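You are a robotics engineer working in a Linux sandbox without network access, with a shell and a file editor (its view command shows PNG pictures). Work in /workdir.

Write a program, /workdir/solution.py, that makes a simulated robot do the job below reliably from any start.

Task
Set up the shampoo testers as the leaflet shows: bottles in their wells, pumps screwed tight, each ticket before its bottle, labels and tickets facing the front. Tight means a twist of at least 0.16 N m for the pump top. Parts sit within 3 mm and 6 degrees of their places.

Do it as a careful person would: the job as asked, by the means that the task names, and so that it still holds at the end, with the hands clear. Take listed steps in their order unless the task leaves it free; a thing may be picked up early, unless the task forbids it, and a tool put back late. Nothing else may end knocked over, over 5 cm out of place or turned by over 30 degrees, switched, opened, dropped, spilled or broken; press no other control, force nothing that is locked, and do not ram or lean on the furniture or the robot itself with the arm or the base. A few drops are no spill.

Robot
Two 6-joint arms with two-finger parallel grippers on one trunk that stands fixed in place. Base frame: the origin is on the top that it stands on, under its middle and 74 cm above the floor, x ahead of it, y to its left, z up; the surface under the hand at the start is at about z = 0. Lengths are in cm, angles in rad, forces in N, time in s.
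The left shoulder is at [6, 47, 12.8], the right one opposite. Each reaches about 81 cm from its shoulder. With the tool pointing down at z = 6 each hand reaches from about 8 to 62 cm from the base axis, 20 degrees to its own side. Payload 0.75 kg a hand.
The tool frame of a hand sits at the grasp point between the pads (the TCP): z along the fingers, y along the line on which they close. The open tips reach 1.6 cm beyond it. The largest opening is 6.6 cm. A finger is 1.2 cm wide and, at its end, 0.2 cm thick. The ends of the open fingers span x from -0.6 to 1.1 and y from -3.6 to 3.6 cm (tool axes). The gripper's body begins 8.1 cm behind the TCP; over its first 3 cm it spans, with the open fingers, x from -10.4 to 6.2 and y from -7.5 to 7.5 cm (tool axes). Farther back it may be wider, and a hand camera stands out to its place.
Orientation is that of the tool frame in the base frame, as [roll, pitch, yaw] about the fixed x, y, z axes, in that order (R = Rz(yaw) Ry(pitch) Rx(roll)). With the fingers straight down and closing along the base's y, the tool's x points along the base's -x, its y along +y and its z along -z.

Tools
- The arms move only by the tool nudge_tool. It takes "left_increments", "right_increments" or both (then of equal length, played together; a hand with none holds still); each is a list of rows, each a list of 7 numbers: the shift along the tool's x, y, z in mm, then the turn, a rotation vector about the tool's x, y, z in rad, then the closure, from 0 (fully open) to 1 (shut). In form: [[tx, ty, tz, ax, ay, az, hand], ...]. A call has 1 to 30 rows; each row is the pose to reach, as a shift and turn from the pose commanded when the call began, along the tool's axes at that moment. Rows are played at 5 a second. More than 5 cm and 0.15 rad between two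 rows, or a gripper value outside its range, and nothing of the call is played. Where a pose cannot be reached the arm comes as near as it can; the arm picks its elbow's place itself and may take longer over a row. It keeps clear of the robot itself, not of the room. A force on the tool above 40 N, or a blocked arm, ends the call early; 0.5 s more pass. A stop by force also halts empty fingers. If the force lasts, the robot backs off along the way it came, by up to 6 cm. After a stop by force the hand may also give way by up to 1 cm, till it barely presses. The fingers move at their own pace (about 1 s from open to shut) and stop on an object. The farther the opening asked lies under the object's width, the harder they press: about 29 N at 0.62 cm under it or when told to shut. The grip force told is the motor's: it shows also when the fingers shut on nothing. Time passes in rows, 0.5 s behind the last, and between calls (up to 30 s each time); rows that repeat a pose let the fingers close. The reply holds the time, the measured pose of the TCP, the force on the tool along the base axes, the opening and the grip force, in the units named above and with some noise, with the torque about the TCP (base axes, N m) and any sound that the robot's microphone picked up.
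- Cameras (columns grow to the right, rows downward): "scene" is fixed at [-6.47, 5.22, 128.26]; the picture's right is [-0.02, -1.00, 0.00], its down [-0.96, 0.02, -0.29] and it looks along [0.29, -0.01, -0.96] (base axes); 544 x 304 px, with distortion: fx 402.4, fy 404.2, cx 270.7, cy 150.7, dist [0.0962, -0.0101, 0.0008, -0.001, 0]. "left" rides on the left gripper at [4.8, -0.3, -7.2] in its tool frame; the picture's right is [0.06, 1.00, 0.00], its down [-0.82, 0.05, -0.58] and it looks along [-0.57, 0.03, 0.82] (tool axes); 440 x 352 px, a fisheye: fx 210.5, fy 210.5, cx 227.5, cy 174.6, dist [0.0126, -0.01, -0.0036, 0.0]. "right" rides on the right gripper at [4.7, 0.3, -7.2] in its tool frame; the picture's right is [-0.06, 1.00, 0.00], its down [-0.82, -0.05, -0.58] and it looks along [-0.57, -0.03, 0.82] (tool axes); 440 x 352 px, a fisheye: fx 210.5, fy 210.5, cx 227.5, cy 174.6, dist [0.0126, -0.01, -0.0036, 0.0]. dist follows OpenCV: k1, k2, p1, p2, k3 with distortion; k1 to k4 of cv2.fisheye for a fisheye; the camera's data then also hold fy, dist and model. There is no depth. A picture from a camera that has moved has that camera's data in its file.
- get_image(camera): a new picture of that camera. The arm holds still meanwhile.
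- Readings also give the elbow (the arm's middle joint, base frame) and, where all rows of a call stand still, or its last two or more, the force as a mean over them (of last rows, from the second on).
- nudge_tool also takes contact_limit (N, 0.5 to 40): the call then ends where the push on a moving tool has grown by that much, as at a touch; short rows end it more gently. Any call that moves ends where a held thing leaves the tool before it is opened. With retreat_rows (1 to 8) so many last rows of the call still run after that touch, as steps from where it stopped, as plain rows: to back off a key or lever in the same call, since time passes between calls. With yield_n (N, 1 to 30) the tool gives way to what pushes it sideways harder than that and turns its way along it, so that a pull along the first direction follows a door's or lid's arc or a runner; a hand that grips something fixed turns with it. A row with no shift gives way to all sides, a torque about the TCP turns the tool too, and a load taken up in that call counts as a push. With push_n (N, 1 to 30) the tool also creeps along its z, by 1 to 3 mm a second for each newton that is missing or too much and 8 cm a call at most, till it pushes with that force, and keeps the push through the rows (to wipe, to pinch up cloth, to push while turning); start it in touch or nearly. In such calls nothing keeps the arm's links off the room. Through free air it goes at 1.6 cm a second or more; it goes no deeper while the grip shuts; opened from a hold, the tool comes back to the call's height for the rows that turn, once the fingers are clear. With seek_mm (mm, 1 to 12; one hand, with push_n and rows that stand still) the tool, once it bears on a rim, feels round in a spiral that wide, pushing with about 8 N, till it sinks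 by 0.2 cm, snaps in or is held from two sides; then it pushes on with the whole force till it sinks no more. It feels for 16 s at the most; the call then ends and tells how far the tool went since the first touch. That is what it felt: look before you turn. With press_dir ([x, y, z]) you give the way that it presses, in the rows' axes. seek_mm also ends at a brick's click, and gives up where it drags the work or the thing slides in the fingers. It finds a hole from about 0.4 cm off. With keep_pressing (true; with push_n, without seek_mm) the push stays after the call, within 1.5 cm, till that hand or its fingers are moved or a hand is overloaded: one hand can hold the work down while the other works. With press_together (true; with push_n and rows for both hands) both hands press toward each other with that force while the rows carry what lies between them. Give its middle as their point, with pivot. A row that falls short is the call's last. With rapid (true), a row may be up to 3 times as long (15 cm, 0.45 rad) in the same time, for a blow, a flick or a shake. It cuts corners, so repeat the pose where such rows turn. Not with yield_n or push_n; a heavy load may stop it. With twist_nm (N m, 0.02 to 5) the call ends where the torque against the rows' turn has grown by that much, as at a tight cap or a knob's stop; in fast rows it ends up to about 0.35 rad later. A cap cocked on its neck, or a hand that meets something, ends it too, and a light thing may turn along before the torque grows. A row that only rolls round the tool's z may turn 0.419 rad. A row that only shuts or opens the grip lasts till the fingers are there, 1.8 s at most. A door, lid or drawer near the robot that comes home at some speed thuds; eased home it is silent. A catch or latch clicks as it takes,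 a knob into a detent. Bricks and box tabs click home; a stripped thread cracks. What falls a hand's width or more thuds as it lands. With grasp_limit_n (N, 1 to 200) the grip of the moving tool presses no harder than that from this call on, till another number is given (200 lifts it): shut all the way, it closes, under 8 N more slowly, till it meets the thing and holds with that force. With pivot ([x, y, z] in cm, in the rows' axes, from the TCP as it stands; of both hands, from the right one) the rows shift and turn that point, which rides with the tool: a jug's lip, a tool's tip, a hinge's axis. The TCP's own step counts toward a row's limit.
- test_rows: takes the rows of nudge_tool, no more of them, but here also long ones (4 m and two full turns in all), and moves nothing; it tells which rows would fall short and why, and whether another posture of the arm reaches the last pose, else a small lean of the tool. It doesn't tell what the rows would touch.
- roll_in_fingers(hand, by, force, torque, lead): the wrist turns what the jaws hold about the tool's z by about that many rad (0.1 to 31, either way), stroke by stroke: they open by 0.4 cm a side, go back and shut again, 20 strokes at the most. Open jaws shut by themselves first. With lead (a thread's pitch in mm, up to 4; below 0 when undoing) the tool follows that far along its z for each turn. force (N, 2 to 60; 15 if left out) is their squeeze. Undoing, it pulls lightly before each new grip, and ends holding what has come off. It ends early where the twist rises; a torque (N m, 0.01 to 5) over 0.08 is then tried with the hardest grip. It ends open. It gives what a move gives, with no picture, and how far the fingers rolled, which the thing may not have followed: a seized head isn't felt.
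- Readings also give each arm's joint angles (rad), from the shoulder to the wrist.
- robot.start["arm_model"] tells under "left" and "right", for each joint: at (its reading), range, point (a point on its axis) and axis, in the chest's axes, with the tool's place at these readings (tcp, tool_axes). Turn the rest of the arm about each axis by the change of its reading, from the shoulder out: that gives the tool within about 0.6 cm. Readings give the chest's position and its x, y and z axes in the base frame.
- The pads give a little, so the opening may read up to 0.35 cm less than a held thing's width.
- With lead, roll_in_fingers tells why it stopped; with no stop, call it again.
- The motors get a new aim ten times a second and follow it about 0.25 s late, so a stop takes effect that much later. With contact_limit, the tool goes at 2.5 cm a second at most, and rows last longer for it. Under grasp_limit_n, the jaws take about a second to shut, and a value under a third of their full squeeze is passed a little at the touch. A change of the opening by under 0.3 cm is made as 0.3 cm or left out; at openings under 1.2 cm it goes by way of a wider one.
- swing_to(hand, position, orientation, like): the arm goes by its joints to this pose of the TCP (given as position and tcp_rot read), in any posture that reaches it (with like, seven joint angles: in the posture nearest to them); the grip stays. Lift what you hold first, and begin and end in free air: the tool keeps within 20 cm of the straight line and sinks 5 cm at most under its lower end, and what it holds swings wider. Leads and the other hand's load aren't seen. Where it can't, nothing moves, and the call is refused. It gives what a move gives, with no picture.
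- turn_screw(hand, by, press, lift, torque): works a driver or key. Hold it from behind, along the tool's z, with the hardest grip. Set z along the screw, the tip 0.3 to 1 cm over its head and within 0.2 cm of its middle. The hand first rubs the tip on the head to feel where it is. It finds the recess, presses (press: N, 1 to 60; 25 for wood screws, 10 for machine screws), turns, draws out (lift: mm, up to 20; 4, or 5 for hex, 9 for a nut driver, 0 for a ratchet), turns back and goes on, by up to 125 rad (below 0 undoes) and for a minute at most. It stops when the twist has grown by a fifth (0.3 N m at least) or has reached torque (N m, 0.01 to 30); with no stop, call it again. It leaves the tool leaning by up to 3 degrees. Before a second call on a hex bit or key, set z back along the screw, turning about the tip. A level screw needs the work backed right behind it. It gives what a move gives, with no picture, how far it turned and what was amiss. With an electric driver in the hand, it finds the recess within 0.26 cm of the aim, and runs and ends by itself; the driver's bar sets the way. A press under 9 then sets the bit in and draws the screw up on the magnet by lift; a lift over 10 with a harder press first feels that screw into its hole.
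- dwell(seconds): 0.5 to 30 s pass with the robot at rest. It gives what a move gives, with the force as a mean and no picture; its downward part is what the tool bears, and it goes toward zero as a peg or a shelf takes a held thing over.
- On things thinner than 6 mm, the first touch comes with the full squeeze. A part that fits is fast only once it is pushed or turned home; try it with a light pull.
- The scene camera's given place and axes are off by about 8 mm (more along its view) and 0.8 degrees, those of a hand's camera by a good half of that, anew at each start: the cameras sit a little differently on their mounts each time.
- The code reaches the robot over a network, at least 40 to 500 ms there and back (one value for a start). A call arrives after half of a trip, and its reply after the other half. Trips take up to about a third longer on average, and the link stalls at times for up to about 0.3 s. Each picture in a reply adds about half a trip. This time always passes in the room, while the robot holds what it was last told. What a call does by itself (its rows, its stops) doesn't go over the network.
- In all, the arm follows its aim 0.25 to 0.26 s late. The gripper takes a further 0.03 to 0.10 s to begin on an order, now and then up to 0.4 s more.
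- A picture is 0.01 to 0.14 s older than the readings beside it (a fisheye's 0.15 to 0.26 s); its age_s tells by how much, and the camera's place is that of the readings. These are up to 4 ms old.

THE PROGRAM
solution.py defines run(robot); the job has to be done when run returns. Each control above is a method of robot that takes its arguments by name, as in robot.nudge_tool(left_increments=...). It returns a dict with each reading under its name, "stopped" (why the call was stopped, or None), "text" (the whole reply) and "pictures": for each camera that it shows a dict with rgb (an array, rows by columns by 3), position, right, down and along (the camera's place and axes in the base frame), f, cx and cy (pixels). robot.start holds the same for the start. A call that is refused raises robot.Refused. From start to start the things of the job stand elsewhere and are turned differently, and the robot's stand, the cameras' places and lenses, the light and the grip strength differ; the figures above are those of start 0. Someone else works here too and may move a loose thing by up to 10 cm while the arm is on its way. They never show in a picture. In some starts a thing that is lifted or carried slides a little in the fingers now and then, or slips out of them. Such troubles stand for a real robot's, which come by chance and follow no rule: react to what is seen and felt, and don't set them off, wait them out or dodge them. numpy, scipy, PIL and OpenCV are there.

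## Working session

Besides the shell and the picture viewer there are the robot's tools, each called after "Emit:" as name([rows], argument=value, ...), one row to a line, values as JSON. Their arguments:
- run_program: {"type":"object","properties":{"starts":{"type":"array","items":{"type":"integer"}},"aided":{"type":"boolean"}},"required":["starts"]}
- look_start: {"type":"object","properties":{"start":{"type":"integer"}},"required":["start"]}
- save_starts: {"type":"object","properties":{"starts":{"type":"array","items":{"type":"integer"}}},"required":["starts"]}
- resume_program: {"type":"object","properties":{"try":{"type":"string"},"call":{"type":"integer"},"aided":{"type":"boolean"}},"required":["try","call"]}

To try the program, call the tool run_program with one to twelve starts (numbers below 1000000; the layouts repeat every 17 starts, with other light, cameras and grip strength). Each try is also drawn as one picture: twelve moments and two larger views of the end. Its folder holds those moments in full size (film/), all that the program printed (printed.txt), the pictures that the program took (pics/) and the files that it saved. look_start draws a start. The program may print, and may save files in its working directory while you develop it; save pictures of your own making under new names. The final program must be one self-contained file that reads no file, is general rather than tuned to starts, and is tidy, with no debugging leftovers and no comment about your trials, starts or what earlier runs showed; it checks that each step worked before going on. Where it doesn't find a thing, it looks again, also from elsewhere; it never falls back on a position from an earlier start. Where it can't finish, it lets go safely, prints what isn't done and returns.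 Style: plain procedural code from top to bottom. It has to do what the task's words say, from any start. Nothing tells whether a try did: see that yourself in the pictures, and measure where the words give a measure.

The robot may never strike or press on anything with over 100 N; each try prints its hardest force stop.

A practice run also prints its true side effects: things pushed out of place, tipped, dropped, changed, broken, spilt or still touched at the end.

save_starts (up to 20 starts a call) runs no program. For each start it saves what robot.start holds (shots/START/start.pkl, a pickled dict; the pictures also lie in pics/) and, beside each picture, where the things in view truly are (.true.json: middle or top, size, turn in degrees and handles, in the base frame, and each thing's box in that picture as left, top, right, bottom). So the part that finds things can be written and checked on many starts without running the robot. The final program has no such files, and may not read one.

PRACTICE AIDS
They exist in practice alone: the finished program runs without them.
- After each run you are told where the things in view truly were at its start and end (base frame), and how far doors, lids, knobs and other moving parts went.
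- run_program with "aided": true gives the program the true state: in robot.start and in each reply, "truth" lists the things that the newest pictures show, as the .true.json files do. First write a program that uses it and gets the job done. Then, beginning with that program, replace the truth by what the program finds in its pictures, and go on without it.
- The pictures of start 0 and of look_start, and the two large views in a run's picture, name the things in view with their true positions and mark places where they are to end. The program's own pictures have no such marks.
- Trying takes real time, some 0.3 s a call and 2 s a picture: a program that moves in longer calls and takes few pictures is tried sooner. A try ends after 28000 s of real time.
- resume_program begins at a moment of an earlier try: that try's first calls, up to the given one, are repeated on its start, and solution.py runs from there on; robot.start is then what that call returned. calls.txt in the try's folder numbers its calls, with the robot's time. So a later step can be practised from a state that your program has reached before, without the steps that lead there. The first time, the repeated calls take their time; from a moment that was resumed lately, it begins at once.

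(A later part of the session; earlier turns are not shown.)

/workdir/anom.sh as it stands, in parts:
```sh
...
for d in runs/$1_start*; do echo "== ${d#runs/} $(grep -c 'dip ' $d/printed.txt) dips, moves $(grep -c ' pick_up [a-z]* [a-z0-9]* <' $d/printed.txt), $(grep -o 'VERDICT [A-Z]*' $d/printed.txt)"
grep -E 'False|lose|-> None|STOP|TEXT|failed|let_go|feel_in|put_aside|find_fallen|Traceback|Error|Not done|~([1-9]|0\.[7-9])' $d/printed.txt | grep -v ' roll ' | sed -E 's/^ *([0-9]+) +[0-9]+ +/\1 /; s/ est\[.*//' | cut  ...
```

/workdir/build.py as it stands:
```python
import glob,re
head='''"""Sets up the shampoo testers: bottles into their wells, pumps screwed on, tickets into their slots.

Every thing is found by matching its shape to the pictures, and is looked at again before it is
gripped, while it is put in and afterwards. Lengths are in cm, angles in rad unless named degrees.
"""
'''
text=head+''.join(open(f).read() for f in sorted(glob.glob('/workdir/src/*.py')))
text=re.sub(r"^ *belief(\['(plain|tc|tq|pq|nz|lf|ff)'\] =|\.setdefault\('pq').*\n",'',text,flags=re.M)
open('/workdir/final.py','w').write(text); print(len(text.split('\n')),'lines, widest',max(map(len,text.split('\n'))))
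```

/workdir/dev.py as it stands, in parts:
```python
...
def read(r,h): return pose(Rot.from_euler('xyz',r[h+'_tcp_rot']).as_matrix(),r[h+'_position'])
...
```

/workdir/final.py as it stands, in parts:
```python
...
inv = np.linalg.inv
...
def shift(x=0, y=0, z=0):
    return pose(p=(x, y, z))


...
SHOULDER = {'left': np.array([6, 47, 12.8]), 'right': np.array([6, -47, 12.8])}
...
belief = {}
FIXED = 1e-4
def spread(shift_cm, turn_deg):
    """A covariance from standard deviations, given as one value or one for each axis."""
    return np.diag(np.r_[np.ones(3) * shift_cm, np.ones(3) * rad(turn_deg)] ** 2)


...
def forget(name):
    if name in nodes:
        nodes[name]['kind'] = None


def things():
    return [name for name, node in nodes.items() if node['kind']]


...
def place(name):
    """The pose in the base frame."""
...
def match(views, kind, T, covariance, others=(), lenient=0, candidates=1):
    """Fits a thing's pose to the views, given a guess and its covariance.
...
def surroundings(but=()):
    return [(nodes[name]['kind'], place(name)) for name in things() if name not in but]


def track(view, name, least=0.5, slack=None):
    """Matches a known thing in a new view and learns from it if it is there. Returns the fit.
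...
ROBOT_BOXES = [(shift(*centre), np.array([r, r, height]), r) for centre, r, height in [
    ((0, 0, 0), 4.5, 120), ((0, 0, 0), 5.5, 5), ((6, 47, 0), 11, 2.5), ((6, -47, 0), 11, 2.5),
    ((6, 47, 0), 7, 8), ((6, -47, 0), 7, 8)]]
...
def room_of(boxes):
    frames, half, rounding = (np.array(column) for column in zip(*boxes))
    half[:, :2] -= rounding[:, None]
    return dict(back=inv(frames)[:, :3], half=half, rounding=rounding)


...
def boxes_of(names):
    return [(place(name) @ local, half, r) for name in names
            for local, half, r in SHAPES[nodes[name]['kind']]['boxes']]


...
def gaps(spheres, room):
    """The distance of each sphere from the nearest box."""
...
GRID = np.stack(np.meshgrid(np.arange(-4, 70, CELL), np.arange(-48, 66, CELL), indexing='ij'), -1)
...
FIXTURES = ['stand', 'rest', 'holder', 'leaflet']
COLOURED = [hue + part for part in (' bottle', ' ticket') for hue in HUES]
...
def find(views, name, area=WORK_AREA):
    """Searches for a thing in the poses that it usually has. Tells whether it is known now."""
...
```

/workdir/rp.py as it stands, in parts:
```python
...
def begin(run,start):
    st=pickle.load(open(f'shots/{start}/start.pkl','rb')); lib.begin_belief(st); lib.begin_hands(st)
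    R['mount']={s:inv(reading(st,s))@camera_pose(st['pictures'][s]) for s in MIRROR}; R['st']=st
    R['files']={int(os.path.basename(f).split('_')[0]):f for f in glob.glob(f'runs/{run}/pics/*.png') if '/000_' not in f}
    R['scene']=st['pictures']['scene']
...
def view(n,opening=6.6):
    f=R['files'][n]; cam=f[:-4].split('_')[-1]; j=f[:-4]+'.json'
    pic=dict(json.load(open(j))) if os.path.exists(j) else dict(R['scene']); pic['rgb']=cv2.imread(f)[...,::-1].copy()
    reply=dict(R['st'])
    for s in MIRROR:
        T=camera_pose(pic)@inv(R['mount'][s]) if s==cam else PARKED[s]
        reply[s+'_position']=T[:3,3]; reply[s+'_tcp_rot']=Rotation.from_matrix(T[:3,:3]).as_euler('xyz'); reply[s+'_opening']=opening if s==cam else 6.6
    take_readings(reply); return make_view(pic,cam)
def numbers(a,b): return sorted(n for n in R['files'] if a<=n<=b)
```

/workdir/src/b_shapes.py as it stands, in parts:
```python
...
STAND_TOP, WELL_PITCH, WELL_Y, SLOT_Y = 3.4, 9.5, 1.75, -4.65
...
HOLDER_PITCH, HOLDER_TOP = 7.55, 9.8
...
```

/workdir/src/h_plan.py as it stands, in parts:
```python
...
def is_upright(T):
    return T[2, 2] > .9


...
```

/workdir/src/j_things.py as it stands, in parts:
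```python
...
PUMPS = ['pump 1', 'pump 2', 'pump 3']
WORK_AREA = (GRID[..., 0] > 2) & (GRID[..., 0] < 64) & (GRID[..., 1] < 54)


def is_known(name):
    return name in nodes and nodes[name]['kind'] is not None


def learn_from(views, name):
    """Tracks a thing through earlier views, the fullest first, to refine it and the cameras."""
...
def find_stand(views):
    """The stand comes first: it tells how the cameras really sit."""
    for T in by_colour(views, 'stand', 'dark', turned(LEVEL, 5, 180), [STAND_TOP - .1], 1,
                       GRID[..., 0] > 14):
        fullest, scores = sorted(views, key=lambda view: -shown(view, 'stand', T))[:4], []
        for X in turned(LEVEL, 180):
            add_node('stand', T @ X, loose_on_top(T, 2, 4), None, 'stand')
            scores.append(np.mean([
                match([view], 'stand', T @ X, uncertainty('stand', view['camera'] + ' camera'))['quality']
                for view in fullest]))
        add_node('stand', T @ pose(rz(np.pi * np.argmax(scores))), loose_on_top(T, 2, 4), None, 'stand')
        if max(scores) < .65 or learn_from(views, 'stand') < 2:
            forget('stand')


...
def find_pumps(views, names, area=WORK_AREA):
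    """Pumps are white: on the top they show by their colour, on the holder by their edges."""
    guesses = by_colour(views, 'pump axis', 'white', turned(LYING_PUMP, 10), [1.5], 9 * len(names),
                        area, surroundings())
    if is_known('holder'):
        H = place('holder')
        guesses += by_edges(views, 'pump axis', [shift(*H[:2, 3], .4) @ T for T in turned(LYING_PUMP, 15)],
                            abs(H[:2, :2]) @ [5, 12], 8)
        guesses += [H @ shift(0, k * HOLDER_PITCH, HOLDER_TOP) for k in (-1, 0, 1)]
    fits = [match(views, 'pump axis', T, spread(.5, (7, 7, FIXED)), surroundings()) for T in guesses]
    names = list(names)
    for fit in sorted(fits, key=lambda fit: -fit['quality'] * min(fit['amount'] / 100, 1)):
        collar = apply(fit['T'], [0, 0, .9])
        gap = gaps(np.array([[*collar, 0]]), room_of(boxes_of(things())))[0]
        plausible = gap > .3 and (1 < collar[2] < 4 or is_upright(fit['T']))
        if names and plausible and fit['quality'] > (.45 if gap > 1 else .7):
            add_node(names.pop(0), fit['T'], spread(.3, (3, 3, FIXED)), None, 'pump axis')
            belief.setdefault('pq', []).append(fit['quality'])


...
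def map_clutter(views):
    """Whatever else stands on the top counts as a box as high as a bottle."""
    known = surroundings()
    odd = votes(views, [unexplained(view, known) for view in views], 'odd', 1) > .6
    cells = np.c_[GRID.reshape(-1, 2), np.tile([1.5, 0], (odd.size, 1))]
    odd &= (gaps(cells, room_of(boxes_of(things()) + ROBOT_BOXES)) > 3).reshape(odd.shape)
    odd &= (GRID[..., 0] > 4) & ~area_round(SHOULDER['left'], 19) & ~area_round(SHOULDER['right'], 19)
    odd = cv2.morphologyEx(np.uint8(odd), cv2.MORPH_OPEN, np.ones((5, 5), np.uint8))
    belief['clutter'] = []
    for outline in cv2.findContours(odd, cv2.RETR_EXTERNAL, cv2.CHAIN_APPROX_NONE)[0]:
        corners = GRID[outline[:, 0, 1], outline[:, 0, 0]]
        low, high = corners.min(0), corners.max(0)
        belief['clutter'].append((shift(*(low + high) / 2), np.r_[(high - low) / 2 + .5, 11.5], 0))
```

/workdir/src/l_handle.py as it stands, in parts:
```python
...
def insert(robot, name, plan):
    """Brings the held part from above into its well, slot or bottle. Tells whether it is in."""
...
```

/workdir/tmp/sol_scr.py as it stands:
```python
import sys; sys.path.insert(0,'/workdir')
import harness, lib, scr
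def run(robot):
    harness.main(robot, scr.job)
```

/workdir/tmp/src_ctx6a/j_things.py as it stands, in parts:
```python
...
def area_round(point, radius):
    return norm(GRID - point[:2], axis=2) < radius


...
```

View /workdir/tmp/a.png

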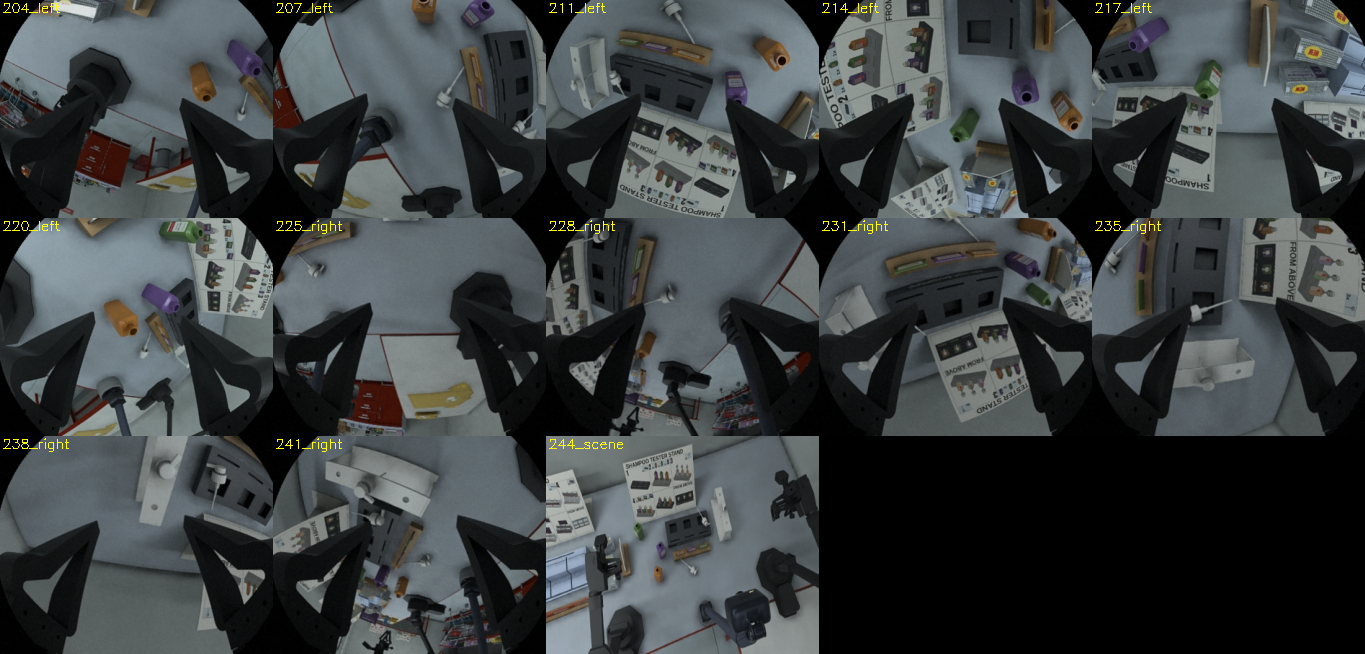

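```bash
cd /workdir && python - <<'E'
def sub(p,a,b):
    s=open(p).read(); assert s.count(a)==1,(p,a); open(p,'w').write(s.replace(a,b))
p='src/j_things.py'
sub(p,'''WORK_AREA = (GRID[..., 0] > 2) & (GRID[..., 0] < 64) & (GRID[..., 1] < 54)
''','''WORK_AREA = (GRID[..., 0] > 2) & (GRID[..., 0] < 64) & (GRID[..., 1] < 54)
OFF_ROBOT = (GRID[..., 0] > 4) & ~area_round(SHOULDER['left'], 19) & ~area_round(SHOULDER['right'], 19)
''')
sub(p,'''[STAND_TOP - .1], 1,
                       GRID[..., 0] > 14):''','''[STAND_TOP - .1], 4,
                       OFF_ROBOT & (GRID[..., 0] > 14)):''')
sub(p,'''        if max(scores) < .65 or learn_from(views, 'stand') < 2:
            forget('stand')
''','''        if max(scores) > .65 and learn_from(views, 'stand') >= 2:
            return
        forget('stand')
''')
sub(p,'''    odd &= (gaps(cells, room_of(boxes_of(things()) + ROBOT_BOXES)) > 3).reshape(odd.shape)
    odd &= (GRID[..., 0] > 4) & ~area_round(SHOULDER['left'], 19) & ~area_round(SHOULDER['right'], 19)
''','''    odd &= OFF_ROBOT & (gaps(cells, room_of(boxes_of(things()) + ROBOT_BOXES)) > 3).reshape(odd.shape)
''')
E
cat > tmp/q4.py <<'E'
import sys,re; sys.path.insert(0,'/workdir')
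import lib,rp,pickle
from lib import *
np.set_printoptions(precision=2,suppress=True,linewidth=160)
def first_views(run,st,second):
    rp.begin(run,st); ns=rp.numbers(1,9999); sc=[n for n in ns if 'scene' in rp.R['files'][n]]
    a=0 if not second else sc[1]; b=[n for n in sc if n>a][0]
    V=[rp.view(n) for n in rp.numbers(a+1,b)]
    ok=[find(V,n) for n in FIXTURES+COLOURED]
    for n in [n for n in ns if n>b][:4]:
        v=rp.view(n); track(v,'stand',.65); V.append(v)
    return V,ok
if __name__=='__main__':
  for st in eval(sys.argv[1]):
    V,ok=first_views(f'065_start{st}',st,True); H=place('holder'); out=[]
    for k in (-1,0,1):
        for len_ in (0,.6):
            f=match(V,'pump axis',H@shift(0,k*HOLDER_PITCH,HOLDER_TOP),spread(.5,(7,7,FIXED)),surroundings(),len_)
            out.append(f"{f['quality']:.2f}/{f['amount']:.0f}")
        f=match(V,'pump axis',H@shift(0,k*HOLDER_PITCH,HOLDER_TOP),spread((.3,.3,.1),(1,1,FIXED)),surroundings(),.6)
        out.append(f"{f['quality']:.2f}/{f['amount']:.0f} {(inv(H)@f['T'])[:3,3]} |")
    print(st,all(ok),H[:2,3],*out,flush=True)
    if len(sys.argv)>2: pickle.dump((V,nodes,belief),open(f'tmp/hang{st}.pkl','wb'))
E
export OMP_NUM_THREADS=1; python tmp/q4.py '[179,180,181]' s & python tmp/q4.py '[182,183,187]' s; wait
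```

```text
182 True [ 32.72 -28.14] 0.24/203 0.26/205 0.16/256 [-0.48 -8.3   9.84] | 0.19/254 0.60/243 0.60/243 [ 0.02 -0.1   9.81] | 0.18/158 0.20/252 0.15/257 [-0.75  8.01  9.82] |
179 True [29.74 -5.14] 0.12/289 0.23/263 0.22/309 [-0.63 -8.27  9.81] | 0.22/362 0.63/361 0.62/362 [0.08 0.08 9.87] | 0.24/227 0.26/224 0.16/369 [-0.64  8.29  9.83] |
183 True [ 37.71 -15.36] 0.20/182 0.22/196 0.17/203 [-0.6  -8.24  9.75] | 0.24/283 0.62/282 0.62/282 [0.05 0.09 9.91] | 0.13/231 0.24/241 0.13/220 [-0.62  8.46  9.76] |
180 True [33.56 -1.69] 0.17/265 0.30/316 0.30/317 [-0.67 -8.39  9.82] | 0.29/263 0.68/332 0.68/332 [ 0.07 -0.    9.88] | 0.17/346 0.30/239 0.26/345 [-0.61  8.3   9.82] |
187 True [ 39.55 -24.4 ] 0.18/83 0.22/84 0.22/101 [-0.66 -8.07  9.81] | 0.29/155 0.51/146 0.56/149 [ 0.05 -0.06  9.82] | 0.35/73 0.40/76 0.17/100 [-0.46  7.89  9.77] |
181 True [ 34.87 -13.38] 0.22/181 0.22/184 0.20/237 [-0.3  -8.63  9.82] | 0.22/270 0.51/291 0.49/294 [0.3  0.14 9.93] | 0.17/243 0.22/225 0.15/333 [-0.45  8.6   9.82] |
```

```bash
cd /workdir && python - <<'E'
def sub(p,a,b):
    s=open(p).read(); assert s.count(a)==1,(p,a); open(p,'w').write(s.replace(a,b))
p='src/j_things.py'
sub(p,"on the top they show by their colour, on the holder by their edges.","on the top they show by their colour, at the holder by their edges.")
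sub(p,'''    fits = [match(views, 'pump axis', T, spread(.5, (7, 7, FIXED)), surroundings()) for T in guesses]
''','''    fits = [match(views, 'pump axis', T, spread(.5, (7, 7, FIXED)), surroundings(), .6 * is_upright(T))
            for T in guesses]
''')
sub(p,'''        plausible = gap > .3 and (1 < collar[2] < 4 or is_upright(fit['T']))
        if names and plausible and fit['quality'] > (.45 if gap > 1 else .7):
''','''        lying = 1 < collar[2] < 4 and (gap > 1 or fit['quality'] > .7)
        if names and fit['quality'] > .45 and gap > .3 and (lying or is_upright(fit['T'])):
''')
E
ls shots | tr '\n' ' '
cat > tmp/q5.py <<'E'
import sys; sys.path.insert(0,'/workdir'); sys.path.insert(0,'/workdir/tmp')
from q4 import *
for run,st,second in eval(sys.argv[1]):
    V,ok=first_views(f'{run}_start{st}',st,second); H=place('holder')
    q=[match(V,'pump axis',H@shift(0,k*HOLDER_PITCH,HOLDER_TOP),spread(.5,(7,7,FIXED)),surroundings(),.6)['quality'] for k in (-1,0,1)]
    belief['pq']=[]; find(V,PUMPS[0])
    print(st,all(ok),np.array(q),[(place(p)[:3,3].round(),) for p in PUMPS if is_known(p)].__repr__().replace('array','').replace(',)',')'),np.array(belief['pq']),flush=True)
E
```

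```text
0 1 10 11 12 13 14 15 150 16 179 180 181 182 183 187 2 3 33 4 5 6 7 8 9 
```

Emit:
save_starts(starts=[142,143,144,145,146,147,148,149,151,152,153,154,155,156,157,158])

```text
shots/142: start.pkl, pics/000_scene.true.json, pics/000_right.true.json, pics/000_left.true.json
shots/143: start.pkl, pics/000_scene.true.json, pics/000_right.true.json, pics/000_left.true.json
shots/144: start.pkl, pics/000_scene.true.json, pics/000_right.true.json, pics/000_left.true.json
shots/145: start.pkl, pics/000_scene.true.json, pics/000_right.true.json, pics/000_left.true.json
shots/146: start.pkl, pics/000_scene.true.json, pics/000_right.true.json, pics/000_left.true.json
shots/147: start.pkl, pics/000_scene.true.json, pics/000_right.true.json, pics/000_left.true.json
shots/148: start.pkl, pics/000_scene.true.json, pics/000_right.true.json, pics/000_left.true.json
shots/149: start.pkl, pics/000_scene.true.json, pics/000_right.true.json, pics/000_left.true.json
shots/151: start.pkl, pics/000_scene.true.json, pics/000_right.true.json, pics/000_left.true.json
shots/152: start.pkl, pics/000_scene.true.json, pics/000_right.true.json, pics/000_left.true.json
shots/153: start.pkl, pics/000_scene.true.json, pics/000_right.true.json, pics/000_left.true.json
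shots/154: start.pkl, pics/000_scene.true.json, pics/000_right.true.json, pics/000_left.true.json
shots/155: start.pkl, pics/000_scene.true.json, pics/000_right.true.json, pics/000_left.true.json
shots/156: start.pkl, pics/000_scene.true.json, pics/000_right.true.json, pics/000_left.true.json
shots/157: start.pkl, pics/000_scene.true.json, pics/000_right.true.json, pics/000_left.true.json
shots/158: start.pkl, pics/000_scene.true.json, pics/000_right.true.json, pics/000_left.true.json
```

```bash
cd /workdir && export OMP_NUM_THREADS=1; (python tmp/q5.py "[('060',s,0) for s in range(142,150)]+[('065',s,1) for s in (179,180,181,182)]" > tmp/a.out 2>&1 & python tmp/q5.py "[('061',s,0) for s in range(150,159)]+[('065',s,1) for s in (183,187)]" > tmp/b.out 2>&1; wait); cat tmp/a.out tmp/b.out | cut -c1-170
```

```text
142 False [0.35 0.24 0.34] [(([ 47., -23.,   2.])), (([12.,  1.,  2.])), (([ 57., -23.,   2.]))] [0.8  0.74 0.73]
143 True [0.24 0.16 0.27] [(([ 27., -12.,   2.])), (([48., 19.,  2.])), (([14., -7.,  2.]))] [0.7  0.68 0.57]
144 True [0.27 0.24 0.21] [(([ 45., -20.,   2.])), (([ 26., -18.,   2.])), (([ 35., -10.,   2.]))] [0.78 0.77 0.68]
145 True [0.24 0.19 0.27] [(([23.,  4.,  2.])), (([42.,  4.,  2.])), (([ 40., -13.,   2.]))] [0.72 0.71 0.68]
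146 True [0.25 0.18 0.29] [(([ 40., -14.,   2.])), (([14., 10.,  2.])), (([23.,  2.,  2.]))] [0.79 0.69 0.61]
147 True [0.26 0.16 0.27] [(([ 44., -23.,   2.])), (([44., -9.,  2.]))] [0.58 0.47]
148 True [0.27 0.19 0.21] [(([ 24., -33.,   2.])), (([50.,  1.,  2.])), (([ 14., -15.,   2.]))] [0.75 0.74 0.7 ]
149 True [0.25 0.22 0.26] [(([ 24., -15.,   2.])), (([50., -9.,  2.])), (([ 28., -22.,   2.]))] [0.89 0.86 0.8 ]
179 True [0.23 0.63 0.26] [(([30., -5., 10.]))] [0.63]
180 True [0.3  0.68 0.3 ] [(([34., -2., 10.])), (([23.,  2.,  2.]))] [0.68 0.61]
181 True [0.22 0.51 0.22] [(([ 35., -13.,  10.]))] [0.51]
182 True [0.26 0.6  0.2 ] [(([51.,  4.,  2.])), (([ 33., -28.,  10.]))] [0.74 0.6 ]
150 True [0.28 0.26 0.22] [(([ 19., -24.,   2.])), (([ 51., -34.,   2.])), (([ 15., -16.,   2.]))] [0.78 0.76 0.75]
151 True [0.3  0.23 0.2 ] [(([ 21., -34.,   2.])), (([41.,  1.,  2.])), (([ 29., -32.,   1.]))] [0.76 0.7  0.64]
152 True [0.26 0.18 0.28] [(([18., -6.,  2.])), (([48.,  5.,  2.])), (([ 30., -17.,   2.]))] [0.76 0.74 0.72]
153 True [0.22 0.2  0.29] [(([21.,  2.,  2.])), (([ 30., -18.,   2.])), (([ 23., -17.,   2.]))] [0.75 0.74 0.71]
154 True [0.22 0.16 0.22] [(([ 10., -20.,   1.])), (([ 45., -19.,   2.])), (([ 18., -14.,   1.]))] [0.79 0.78 0.74]
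155 True [0.27 0.2  0.27] [(([  8., -18.,   1.])), (([14., 10.,  2.])), (([ 34., -14.,   2.]))] [0.77 0.75 0.62]
156 True [0.31 0.22 0.26] [(([ 41., -10.,   2.])), (([43.,  5.,  2.])), (([ 15., -25.,   1.]))] [0.78 0.68 0.49]
157 True [0.28 0.27 0.29] [(([ 11., -11.,   1.])), (([ 41., -16.,   2.])), (([ 33., -28.,   2.]))] [0.79 0.66 0.5 ]
158 True [0.29 0.16 0.26] [(([ 14., -31.,   1.])), (([ 26., -11.,   2.])), (([  7., -23.,   2.]))] [0.69 0.64 0.61]
183 True [0.22 0.62 0.24] [(([ 28., -21.,   2.])), (([ 38., -15.,  10.]))] [0.76 0.62]
187 True [0.22 0.51 0.4 ] [(([21.,  2.,  2.])), (([ 40., -24.,  10.]))] [0.79 0.51]
```

```bash
cd /workdir && for d in runs/06[014]_start*; do echo -n "${d#runs/*start}:$(ls $d/pics/*scene.png | wc -l) "; done; echo; cat > tmp/q6.py <<'E'
import sys; sys.path.insert(0,'/workdir'); sys.path.insert(0,'/workdir/tmp')
from q4 import *
V,ok=first_views('060_start142',142,0); print(dict(zip(FIXTURES+COLOURED,ok)), belief.get('tc'))
E
python tmp/q6.py
```

```text
142:3 143:2 144:2 145:2 146:2 147:2 148:2 149:2 150:8 151:2 152:2 153:2 154:2 155:2 156:2 157:2 158:2 167:2 168:2 169:2 170:2 171:2 172:2 173:2 174:3 178:2 
{'stand': True, 'rest': True, 'holder': True, 'leaflet': True, 'fig bottle': True, 'olive bottle': True, 'almond bottle': True, 'fig ticket': False, 'olive ticket': True, 'almond ticket': True} [np.float64(0.02040244750078794), np.float64(0.0006615523071078788), np.float64(0.992793521216867)]
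```

```bash
cd /workdir && python build.py && cp tmp/sol_scr.py solution.py
```

```text
2466 lines, widest 108
```

Emit:
run_program(starts=[188,190,193,204], aided=true)

```text
start 188: the program ran to its end; ended at 3600 s after 1726 calls; force stops 0; side effects: none; picture: runs/068_start188/film.png
truly, at the start (base frame, cm): tester stand middle [40.1, 8.1, 1.7], turned 77.0 degrees; wild fig tester middle [34.6, 30.3, 5.3], turned 113.0 degrees; wild fig ticket middle [20.1, 13.1, 3.1], turned -63.0 degrees; olive leaf tester middle [44.0, 33.2, 5.3], turned -127.0 degrees; olive leaf ticket middle [23.5, 6.4, 3.1], turned -63.0 degrees; almond tester middle [17.8, 30.8, 5.3], turned 14.0 degrees; almond ticket middle [16.7, 19.8, 3.1], turned -63.0 degrees; pump top middle [13.1, -19.8, 1.3], turned -58.0 degrees; pump top middle [47.3, -19.5, 1.3], turned -93.0 degrees; pump top middle [17.8, -16.6, 1.3], turned -179.0 degrees; pump holder middle [27.8, -18.7, 4.9], turned -85.0 degrees; ticket rest middle [20.1, 13.1, 1.1], turned -63.0 degrees; lane divider middle [36.5, 47.0, 5.9], turned 0.0 degrees; leaflet middle [64.7, 12.4, 13.3], turned -93.0 degrees; divider rest middle [36.5, 47.0, 1.5], turned 0.0 degrees
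truly, at the end (base frame, cm): tester stand middle [40.1, 8.1, 1.7], turned 77.0 degrees; wild fig tester middle [36.2, -0.7, 6.1], turned 75.0 degrees; wild fig ticket middle [20.1, 13.1, 3.1], turned -63.0 degrees; olive leaf tester middle [38.4, 8.6, 6.1], turned 76.0 degrees; olive leaf ticket middle [23.5, 6.4, 3.1], turned -63.0 degrees; almond tester middle [40.5, 17.8, 6.1], turned 75.0 degrees; almond ticket middle [16.7, 19.8, 3.1], turned -63.0 degrees; pump top middle [40.1, 17.2, 7.6], turned -32.0 degrees; pump top middle [36.5, 0.0, 7.6], turned 151.0 degrees; pump top middle [38.8, 9.2, 7.6], turned 146.0 degrees; lane divider middle [36.5, 47.0, 5.9], turned 0.0 degrees; new bud box middle [28.0, 58.2, 3.8], turned 86.0 degrees; divider rest middle [36.5, 47.0, 1.5], turned 0.0 degrees; new bud box middle [36.8, 58.2, 3.8], turned -93.0 degrees; pump holder middle [27.9, -18.5, 4.9], turned -85.0 degrees; new bud box middle [45.6, 58.2, 3.8], turned -82.0 degrees
6 Mz0.0 open3.0 g24.2
1705  3564   roll 1.20@0.22 did 0.11 True z12.16 Mz0.03 open2.98 g24.2
1711  3573   look#252 stand:86/174 almond b:95/39~0.0,5 pump 3:78/22 est[9.30 1.78 0.92 yaw-4 tilt1] true[9.54 1.79 foot0.8 yaw-6 tilt0]
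1711  3573   see_nozzle True [  1.12   0.41 -15.  ] [-0.01 -0.    9.19] yaw-108 sum10.5 true[yaw-113 top13.4 tilt0]
1714  3578   look#253 stand:89/188 almond b:98/36 pump 3:80/42 est[9.29 1.78 0.92 yaw-5 tilt1] true[9.54 1.79 foot0.8 yaw-6 tilt0]
1719  3587   roll 3.30@0.13 did 0.05 True z12.10 Mz0.04 open2.98 g24.2
1721  3590   roll 1.20@0.22 did 0.20 True z12.11 Mz0.05 open2.94 g24.1
1724  3595  tighten -> False 
1724  3595  RESULT screwing the pump of the almond bottle tight
VERDICT FAIL 3599s 1726 calls fb 0.1/-2/0 ft 27.1/-140/0! fp 13.4 ob 0.1/-1/0 ot 21.2/-140/0! op 13.4 ab 0.1/-2/0 at 30.3/-140/0! ap 13.4
settles 163 err pct [0.1  0.14 0.17 0.3 ] calls 0.5 {'left': array([ 5., 11.,  5.,  1.,  2.,  7.]), 'right': array([ 6., 16., 12.,  2.,  3.,  7.])}

start 190: the program ran to its end; ended at 2465 s after 1175 calls; force stops 0; side effects: none; picture: runs/068_start190/film.png
truly, at the start (base frame, cm): tester stand middle [28.2, 2.8, 1.7], turned -92.0 degrees; wild fig tester middle [42.9, 15.8, 5.3], turned -74.0 degrees; wild fig ticket middle [15.3, -0.9, 3.1], turned -89.0 degrees; olive leaf tester middle [41.7, 28.6, 5.3], turned -145.0 degrees; olive leaf ticket middle [15.4, -8.4, 3.1], turned -89.0 degrees; almond tester middle [31.2, 24.1, 5.3], turned -12.0 degrees; almond ticket middle [15.2, 6.6, 3.1], turned -89.0 degrees; pump top middle [43.1, -7.9, 1.3], turned -36.0 degrees; pump top middle [44.5, 3.5, 2.3], turned 72.0 degrees; pump top middle [17.5, -25.1, 1.3], turned -68.0 degrees; pump holder middle [24.9, -22.7, 4.9], turned -106.0 degrees; ticket rest middle [15.3, -0.9, 1.1], turned -89.0 degrees; lane divider middle [31.5, 42.0, 5.9], turned 0.0 degrees; leaflet middle [58.4, 5.6, 13.3], turned -91.0 degrees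; divider rest middle [31.5, 42.0, 1.5], turned 0.0 degrees; new bud box middle [31.8, 53.2, 3.8], turned -93.0 degrees
truly, at the end (base frame, cm): tester stand middle [28.2, 2.8, 1.7], turned -92.0 degrees; wild fig tester middle [30.4, 12.3, 6.1], turned -92.0 degrees; wild fig ticket middle [24.0, 12.4, 4.2], turned -92.0 degrees; olive leaf tester middle [30.0, 2.7, 6.1], turned -92.0 degrees; olive leaf ticket middle [23.7, 3.0, 4.2], turned -92.0 degrees; almond tester middle [29.7, -6.9, 6.1], turned -92.0 degrees; almond ticket middle [23.3, -6.5, 4.2], turned -92.0 degrees; pump top middle [29.9, -6.2, 7.6], turned 164.0 degrees; pump top middle [30.0, 12.9, 7.6], turned -146.0 degrees; pump top middle [29.4, 2.2, 7.6], turned -46.0 degrees; new bud box middle [23.0, 53.2, 3.8], turned 86.0 degrees; lane divider middle [31.5, 42.0, 5.9], turned 0.0 degrees; new bud box middle [31.8, 53.2, 3.8], turned -93.0 degrees; divider rest middle [31.5, 42.0, 1.5], turned 0.0 degrees; new bud box middle [40.6, 53.2, 3.8], turned -82.0 degrees; pump holder middle [24.9, -22.6, 4.9], turned -106.0 degrees
-0.01  0.03  9.37] yaw45 sum12.6 true[yaw46 top13.4 tilt0]
1168  2450  put_in_place pump 3 almond bottle
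1168  2450   locate pump 3 -> True 
1168  2450  tighten pump 3
1170  2456   go_to off 0.68 [0.51 0.33 0.3 ]
1173  2461   look#197 stand:89/196 almond b:94/39 pump 3:89/24 est[9.55 1.83 0.79 yaw-0 tilt1] true[9.64 1.84 foot0.8 yaw-0 tilt0]
1173  2461   see_nozzle True [1.27 0.42 3.  ] [-0.01  0.    9.27] yaw-105 sum13.1 true[yaw-104 top13.4 tilt0]
1173  2461  put_in_place fig ticket stand
1173  2461   locate fig ticket -> True 
1173  2461  put_in_place olive ticket stand
1173  2461   locate olive ticket -> True 
1173  2461  put_in_place almond ticket stand
1173  2461   locate almond ticket -> True 
1173  2461  RESULT None
VERDICT OK 2465s 1175 calls fb 0.1/0/0 ft 0.1/0/0 fp 13.4 ob 0.1/0/0 ot 0.2/0/0 op 13.4 ab 0.2/0/0 at 0.1/0/0 ap 13.4
settles 89 err pct [0.11 0.18 0.25 0.53] calls 1.3 {'left': array([ 6., 10., 12.,  4.,  2.,  6.]), 'right': array([ 6., 14.,  8.,  1.,  2.,  8.])}

start 193: the program ran to its end; ended at 2008 s after 996 calls; force stops 0; side effects: none; picture: runs/068_start193/film.png
truly, at the start (base frame, cm): tester stand middle [35.8, 10.6, 1.7], turned -101.0 degrees; wild fig tester middle [34.3, 33.0, 5.3], turned -74.0 degrees; wild fig ticket middle [20.4, 9.0, 3.1], turned -95.0 degrees; olive leaf tester middle [47.2, 30.7, 5.3], turned -95.0 degrees; olive leaf ticket middle [19.9, 1.6, 3.1], turned -95.0 degrees; almond tester middle [17.5, 30.5, 5.3], turned -17.0 degrees; almond ticket middle [21.0, 16.5, 3.1], turned -95.0 degrees; pump top middle [13.4, -1.3, 1.3], turned -148.0 degrees; pump top middle [45.8, -24.9, 1.3], turned 156.0 degrees; pump top middle [59.3, -24.2, 1.3], turned -109.0 degrees; pump holder middle [44.2, -15.8, 4.9], turned -89.0 degrees; lane divider middle [36.5, 47.0, 5.9], turned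 0.0 degrees; ticket rest middle [20.4, 9.0, 1.1], turned -95.0 degrees; divider rest middle [36.5, 47.0, 1.5], turned 0.0 degrees; leaflet middle [64.5, 11.6, 13.3], turned -87.0 degrees; new bud box middle [36.8, 58.2, 3.8], turned -93.0 degrees
truly, at the end (base frame, cm): tester stand middle [35.8, 10.6, 1.7], turned -101.0 degrees; wild fig tester middle [39.2, 19.7, 6.1], turned -99.0 degrees; wild fig ticket middle [33.0, 20.7, 4.2], turned -101.0 degrees; olive leaf tester middle [37.6, 10.2, 6.1], turned -101.0 degrees; olive leaf ticket middle [31.2, 11.4, 4.2], turned -101.0 degrees; almond tester middle [35.8, 1.0, 6.1], turned -102.0 degrees; almond ticket middle [29.5, 2.1, 4.2], turned -101.0 degrees; pump top middle [37.7, 11.0, 7.6], turned 169.0 degrees; pump top middle [36.1, 1.6, 7.6], turned 151.0 degrees; pump top middle [38.9, 20.3, 7.6], turned -154.0 degrees; lane divider middle [36.5, 47.0, 5.9], turned 0.0 degrees; new bud box middle [28.0, 58.2, 3.8], turned 86.0 degrees; divider rest middle [36.5, 47.0, 1.5], turned 0.0 degrees; new bud box middle [36.8, 58.2, 3.8], turned -93.0 degrees; new bud box middle [45.6, 58.2, 3.8], turned -82.0 degrees; ticket rest middle [20.4, 9.1, 1.1], turned -95.0 degrees
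  1999   see_nozzle True [ 1.09  0.4  -3.  ] [0.   0.02 9.36] yaw-89 sum12.5 true[yaw-90 top13.4 tilt0]
 990  1999  put_in_place pump 3 almond bottle
 990  1999   locate pump 3 -> True 
 990  1999  tighten pump 3
 994  2003   look#171 stand:90/194 almond b:95/38 pump 3:88/24 est[9.40 1.79 0.88 yaw-1 tilt1] true[9.42 1.83 foot0.8 yaw-1 tilt0]
 994  2003   see_nozzle True [1.1  0.35 0.  ] [-0.03  0.02  9.29] yaw-107 sum12.2 true[yaw-108 top13.4 tilt0]
 994  2003  put_in_place fig ticket stand
 994  2003   locate fig ticket -> True 
 994  2003  put_in_place olive ticket stand
 994  2003   locate olive ticket -> True 
 994  2003  put_in_place almond ticket stand
 994  2003   locate almond ticket -> True 
 994  2003  RESULT None
VERDICT OK 2007s 996 calls fb 0.2/2/0 ft 0.1/0/0 fp 13.4 ob 0.1/0/0 ot 0.1/0/0 op 13.4 ab 0.1/-1/0 at 0.1/0/0 ap 13.4
settles 81 err pct [0.11 0.16 0.21 0.32] calls 1.2 {'left': array([ 6., 12.,  9.,  1.,  3.,  5.]), 'right': array([ 4., 13., 10.,  4.,  5.,  7.])}

start 204: the program ran to its end; ended at 2733 s after 1237 calls; force stops 0; side effects: none; picture: runs/068_start204/film.png
truly, at the start (base frame, cm): tester stand middle [40.1, -0.7, 1.7], turned -93.0 degrees; wild fig tester middle [33.3, 19.0, 5.3], turned -68.0 degrees; wild fig ticket middle [28.6, 0.0, 3.1], turned -93.0 degrees; olive leaf tester middle [46.2, 30.6, 5.3], turned -146.0 degrees; olive leaf ticket middle [28.2, -7.5, 3.1], turned -93.0 degrees; almond tester middle [23.0, 23.1, 5.3], turned 61.0 degrees; almond ticket middle [29.1, 7.4, 3.1], turned -93.0 degrees; pump top middle [23.0, 3.6, 1.3], turned -50.0 degrees; pump top middle [22.6, -19.7, 1.3], turned -175.0 degrees; pump top middle [29.2, -15.6, 0.8], turned 51.0 degrees; pump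 holder middle [39.7, -24.2, 4.9], turned -93.0 degrees; ticket rest middle [28.6, 0.0, 1.1], turned -93.0 degrees; leaflet middle [61.2, 10.6, 13.3], turned -92.0 degrees; lane divider middle [36.5, 42.0, 5.9], turned 0.0 degrees; divider rest middle [36.5, 42.0, 1.5], turned 0.0 degrees
truly, at the end (base frame, cm): tester stand middle [40.1, -0.7, 1.7], turned -93.0 degrees; wild fig tester middle [42.6, 8.6, 6.1], turned -93.0 degrees; wild fig ticket middle [36.1, 9.1, 4.2], turned -94.0 degrees; olive leaf tester middle [41.8, -0.9, 6.1], turned -95.0 degrees; olive leaf ticket middle [35.6, -0.4, 4.2], turned -93.0 degrees; almond tester middle [41.3, -10.4, 6.1], turned -95.0 degrees; almond ticket middle [34.9, -9.9, 4.2], turned -93.0 degrees; pump top middle [41.6, -9.7, 7.6], turned 158.0 degrees; pump top middle [42.5, 9.3, 7.6], turned -175.0 degrees; pump top middle [42.1, -0.2, 7.6], turned 159.0 degrees; new bud box middle [28.0, 53.2, 3.8], turned 86.0 degrees; lane divider middle [36.5, 42.0, 5.9], turned 0.0 degrees; new bud box middle [36.8, 53.2, 3.8], turned -93.0 degrees; divider rest middle [36.5, 42.0, 1.5], turned 0.0 degrees; new bud box middle [45.6, 53.2, 3.8], turned -82.0 degrees; pump holder middle [39.8, -24.1, 4.9], turned -93.0 degrees
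1  2723   see_nozzle True [1.37 0.48 3.  ] [0.01 0.   9.36] yaw-107 sum12.8 true[yaw-108 top13.4 tilt0]
1231  2723  put_in_place pump 3 almond bottle
1231  2723   locate pump 3 -> True 
1231  2723  tighten pump 3
1235  2728   look#213 stand:72/138 almond b:93/38 pump 3:78/22 est[9.57 1.83 0.79 yaw-2 tilt1] true[9.62 1.71 foot0.8 yaw-2 tilt0]
1235  2728   see_nozzle True [1.28 0.4  0.  ] [0.   0.01 9.34] yaw-104 sum12.3 true[yaw-109 top13.4 tilt0]
1235  2728  put_in_place fig ticket stand
1235  2728   locate fig ticket -> True 
1235  2728  put_in_place olive ticket stand
1235  2728   locate olive ticket -> True 
1235  2728  put_in_place almond ticket stand
1235  2728   locate almond ticket -> True 
1235  2728  RESULT None
VERDICT OK 2733s 1237 calls fb 0.3/0/0 ft 0.2/-1/0 fp 13.4 ob 0.1/-2/0 ot 0.2/0/0 op 13.4 ab 0.1/-2/0 at 0.1/0/1 ap 13.4
settles 97 err pct [0.1  0.15 0.19 0.31] calls 1.2 {'left': array([ 5., 15., 13.,  3.,  3.,  6.]), 'right': array([ 5., 12.,  7.,  1.,  2.,  4.])}
```

```bash
cd /workdir && cp tmp/final_v3.py solution.py; grep -v '^$' runs/068_start188/printed.txt | awk '/put_in_place pump 3 almond/{f=1} f' | grep -v -E 'look#|locate|put_in_place|settle|go_to' | sed -E 's/^ *([0-9]+) +[0-9]+ +/\1 /' | cut -c1-135 | head -42; echo; grep -v '^$' runs/065_start181/printed.txt | awk '/tighten pump 2/{f=1} /tighten pump 3/{if(f)exit} f' | grep -E 'see_nozzle|roll|seat|dip' | sed -E 's/^ *([0-9]+) +[0-9]+ +/\1 /' | cut -c1-135 | head -20
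```

```text
855 plan_move pump 3 almond bottle -> <left tilt80 w3.1 c2.7 final> (4s)
855 pick_up pump 3 <left tilt80 w3.1 c2.7 final>
860 pick_up -> False 
860 plan_move pump 3 almond bottle -> <left tilt60 w3.1 c2.7 final> (4s)
860 pick_up pump 3 <left tilt60 w3.1 c2.7 final>
869 grip pump 3 open 2.98 tipz 1.16 Fz 0.1
872 put_down pump 3 <left tilt60 w3.1 c2.7 final>
881 lower 3.4 -> True 2.86 Fz 1.3
891 lower 1.2 -> True 0.88 Fz 1.7
892 lower 0 -> False 0.83 Fz 11.1
897 tighten pump 3
901 see_nozzle True [  1.3    0.43 -99.  ] [-0.01 -0.03  9.95] yaw-109 sum-1.7 true[yaw-107 top14.0 tilt0]
910 roll 3.30@0.13 did 3.29 False z12.85 Mz0.08 open3.0 g24.3
916 see_nozzle True [ 1.4   0.47 -6.  ] [ 0.01 -0.01  9.85] yaw69 sum1.5 true[yaw65 top13.8 tilt0]
924 roll 3.30@0.13 did 3.29 False z12.52 Mz0.08 open3.0 g23.8
930 see_nozzle True [1.27 0.45 0.  ] [ 0.   -0.02  9.71] yaw-119 sum4.8 true[yaw-123 top13.6 tilt0]
939 roll 3.30@0.13 did 3.29 False z12.42 Mz0.08 open3.0 g24.0
945 see_nozzle True [ 1.41  0.47 -3.  ] [ 0.01 -0.02  9.57] yaw56 sum8.0 true[yaw49 top13.5 tilt0]
954 roll 3.30@0.13 did 2.80 True z12.17 Mz0.0 open3.0 g24.0
956 roll 1.20@0.22 did 0.12 True z12.15 Mz0.02 open2.96 g24.3
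962 see_nozzle True [ 1.32  0.48 -6.  ] [ 0.   -0.01  9.39] yaw-105 sum10.8 true[yaw-106 top13.4 tilt0]
971 roll 3.30@0.13 did 0.17 True z12.32 Mz-0.04 open3.0 g23.8
973 roll 1.20@0.22 did 0.06 True z12.32 Mz-0.01 open3.0 g24.4
979 see_nozzle True [ 1.12  0.41 -9.  ] [ 0.01 -0.01  9.33] yaw-110 sum10.9 true[yaw-113 top13.4 tilt0]
987 roll 3.30@0.13 did 0.04 True z12.28 Mz0.05 open3.0 g24.2
989 roll 1.20@0.22 did 0.10 True z12.29 Mz0.0 open2.98 g23.4
995 see_nozzle True [ 1.09  0.42 -9.  ] [ 0.01 -0.    9.29] yaw-108 sum10.9 true[yaw-112 top13.4 tilt0]
1003 roll 3.30@0.13 did 0.04 True z12.20 Mz0.0 open3.0 g24.1
1005 roll 1.20@0.22 did 0.11 True z12.20 Mz0.0 open2.98 g24.0
1011 see_nozzle True [ 1.12  0.44 -9.  ] [ 0.01 -0.01  9.23] yaw-107 sum10.8 true[yaw-112 top13.4 tilt0]
1019 roll 3.30@0.13 did 0.04 True z12.21 Mz0.0 open3.0 g23.9
1021 roll 1.20@0.22 did 0.14 True z12.19 Mz-0.01 open2.98 g24.1
1027 see_nozzle True [  1.08   0.44 -12.  ] [-0.01 -0.    9.28] yaw-106 sum10.8 true[yaw-112 top13.4 tilt0]
1035 roll 3.30@0.13 did 0.06 True z12.19 Mz-0.01 open3.0 g24.4
1037 roll 1.20@0.22 did 0.13 True z12.19 Mz0.04 open2.98 g23.8
1043 see_nozzle True [  1.09   0.43 -12.  ] [-0.01  0.    9.24] yaw-106 sum10.8 true[yaw-112 top13.4 tilt0]
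1051 roll 3.30@0.13 did 0.05 True z12.10 Mz-0.02 open2.98 g24.4
1053 roll 1.20@0.22 did 0.10 True z12.12 Mz-0.02 open2.96 g23.8
1059 see_nozzle True [ 1.1   0.41 -9.  ] [-0.01 -0.    9.24] yaw-106 sum10.8 true[yaw-110 top13.4 tilt0]
1067 roll 3.30@0.13 did 0.10 True z12.07 Mz-0.02 open2.96 g23.9
1069 roll 1.20@0.22 did 0.19 True z12.07 Mz0.01 open2.92 g23.9
1075 see_nozzle True [  1.12   0.43 -15.  ] [-0.02  0.    9.25] yaw-108 sum10.8 true[yaw-113 top13.4 tilt0]

860 see_nozzle True [  1.05   0.53 -75.  ] [-0.03 -0.    9.93] yaw105 sum-1.3 true[yaw105 top14.0 tilt0]
868 roll 3.30@0.13 did 3.29 False z12.79 Mz0.05 open3.02 g20.8
874 see_nozzle True [ 1.37  0.55 -6.  ] [-0.03  0.    9.9 ] yaw-78 sum1.9 true[yaw-84 top13.8 tilt0]
882 roll 3.30@0.13 did 3.29 False z12.65 Mz0.11 open3.02 g20.7
888 see_nozzle True [1.34 0.57 0.  ] [-0.01  0.01  9.78] yaw93 sum5.2 true[yaw88 top13.6 tilt0]
896 roll 3.30@0.13 did 3.29 False z12.37 Mz0.1 open3.0 g20.6
902 see_nozzle True [ 1.37  0.51 -3.  ] [-0.   0.   9.6] yaw-92 sum8.4 true[yaw-93 top13.5 tilt0]
911 roll 3.30@0.13 did 2.73 True z12.33 Mz0.02 open3.0 g21.1
913 roll 1.20@0.22 did 1.00 True z12.32 Mz0.03 open2.76 g20.4
921 see_nozzle True [  1.31   0.56 -57.  ] [ 0.   -0.01  9.43] yaw111 sum11.1 true[yaw107 top13.4 tilt0]
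932 roll -0.07@0.13 did -0.06 False z12.35 Mz-0.07 open3.02 g20.8
940 see_nozzle True [1.09 0.47 0.  ] [0.   0.03 9.36] yaw111 sum11.1 true[yaw111 top13.4 tilt0]
```

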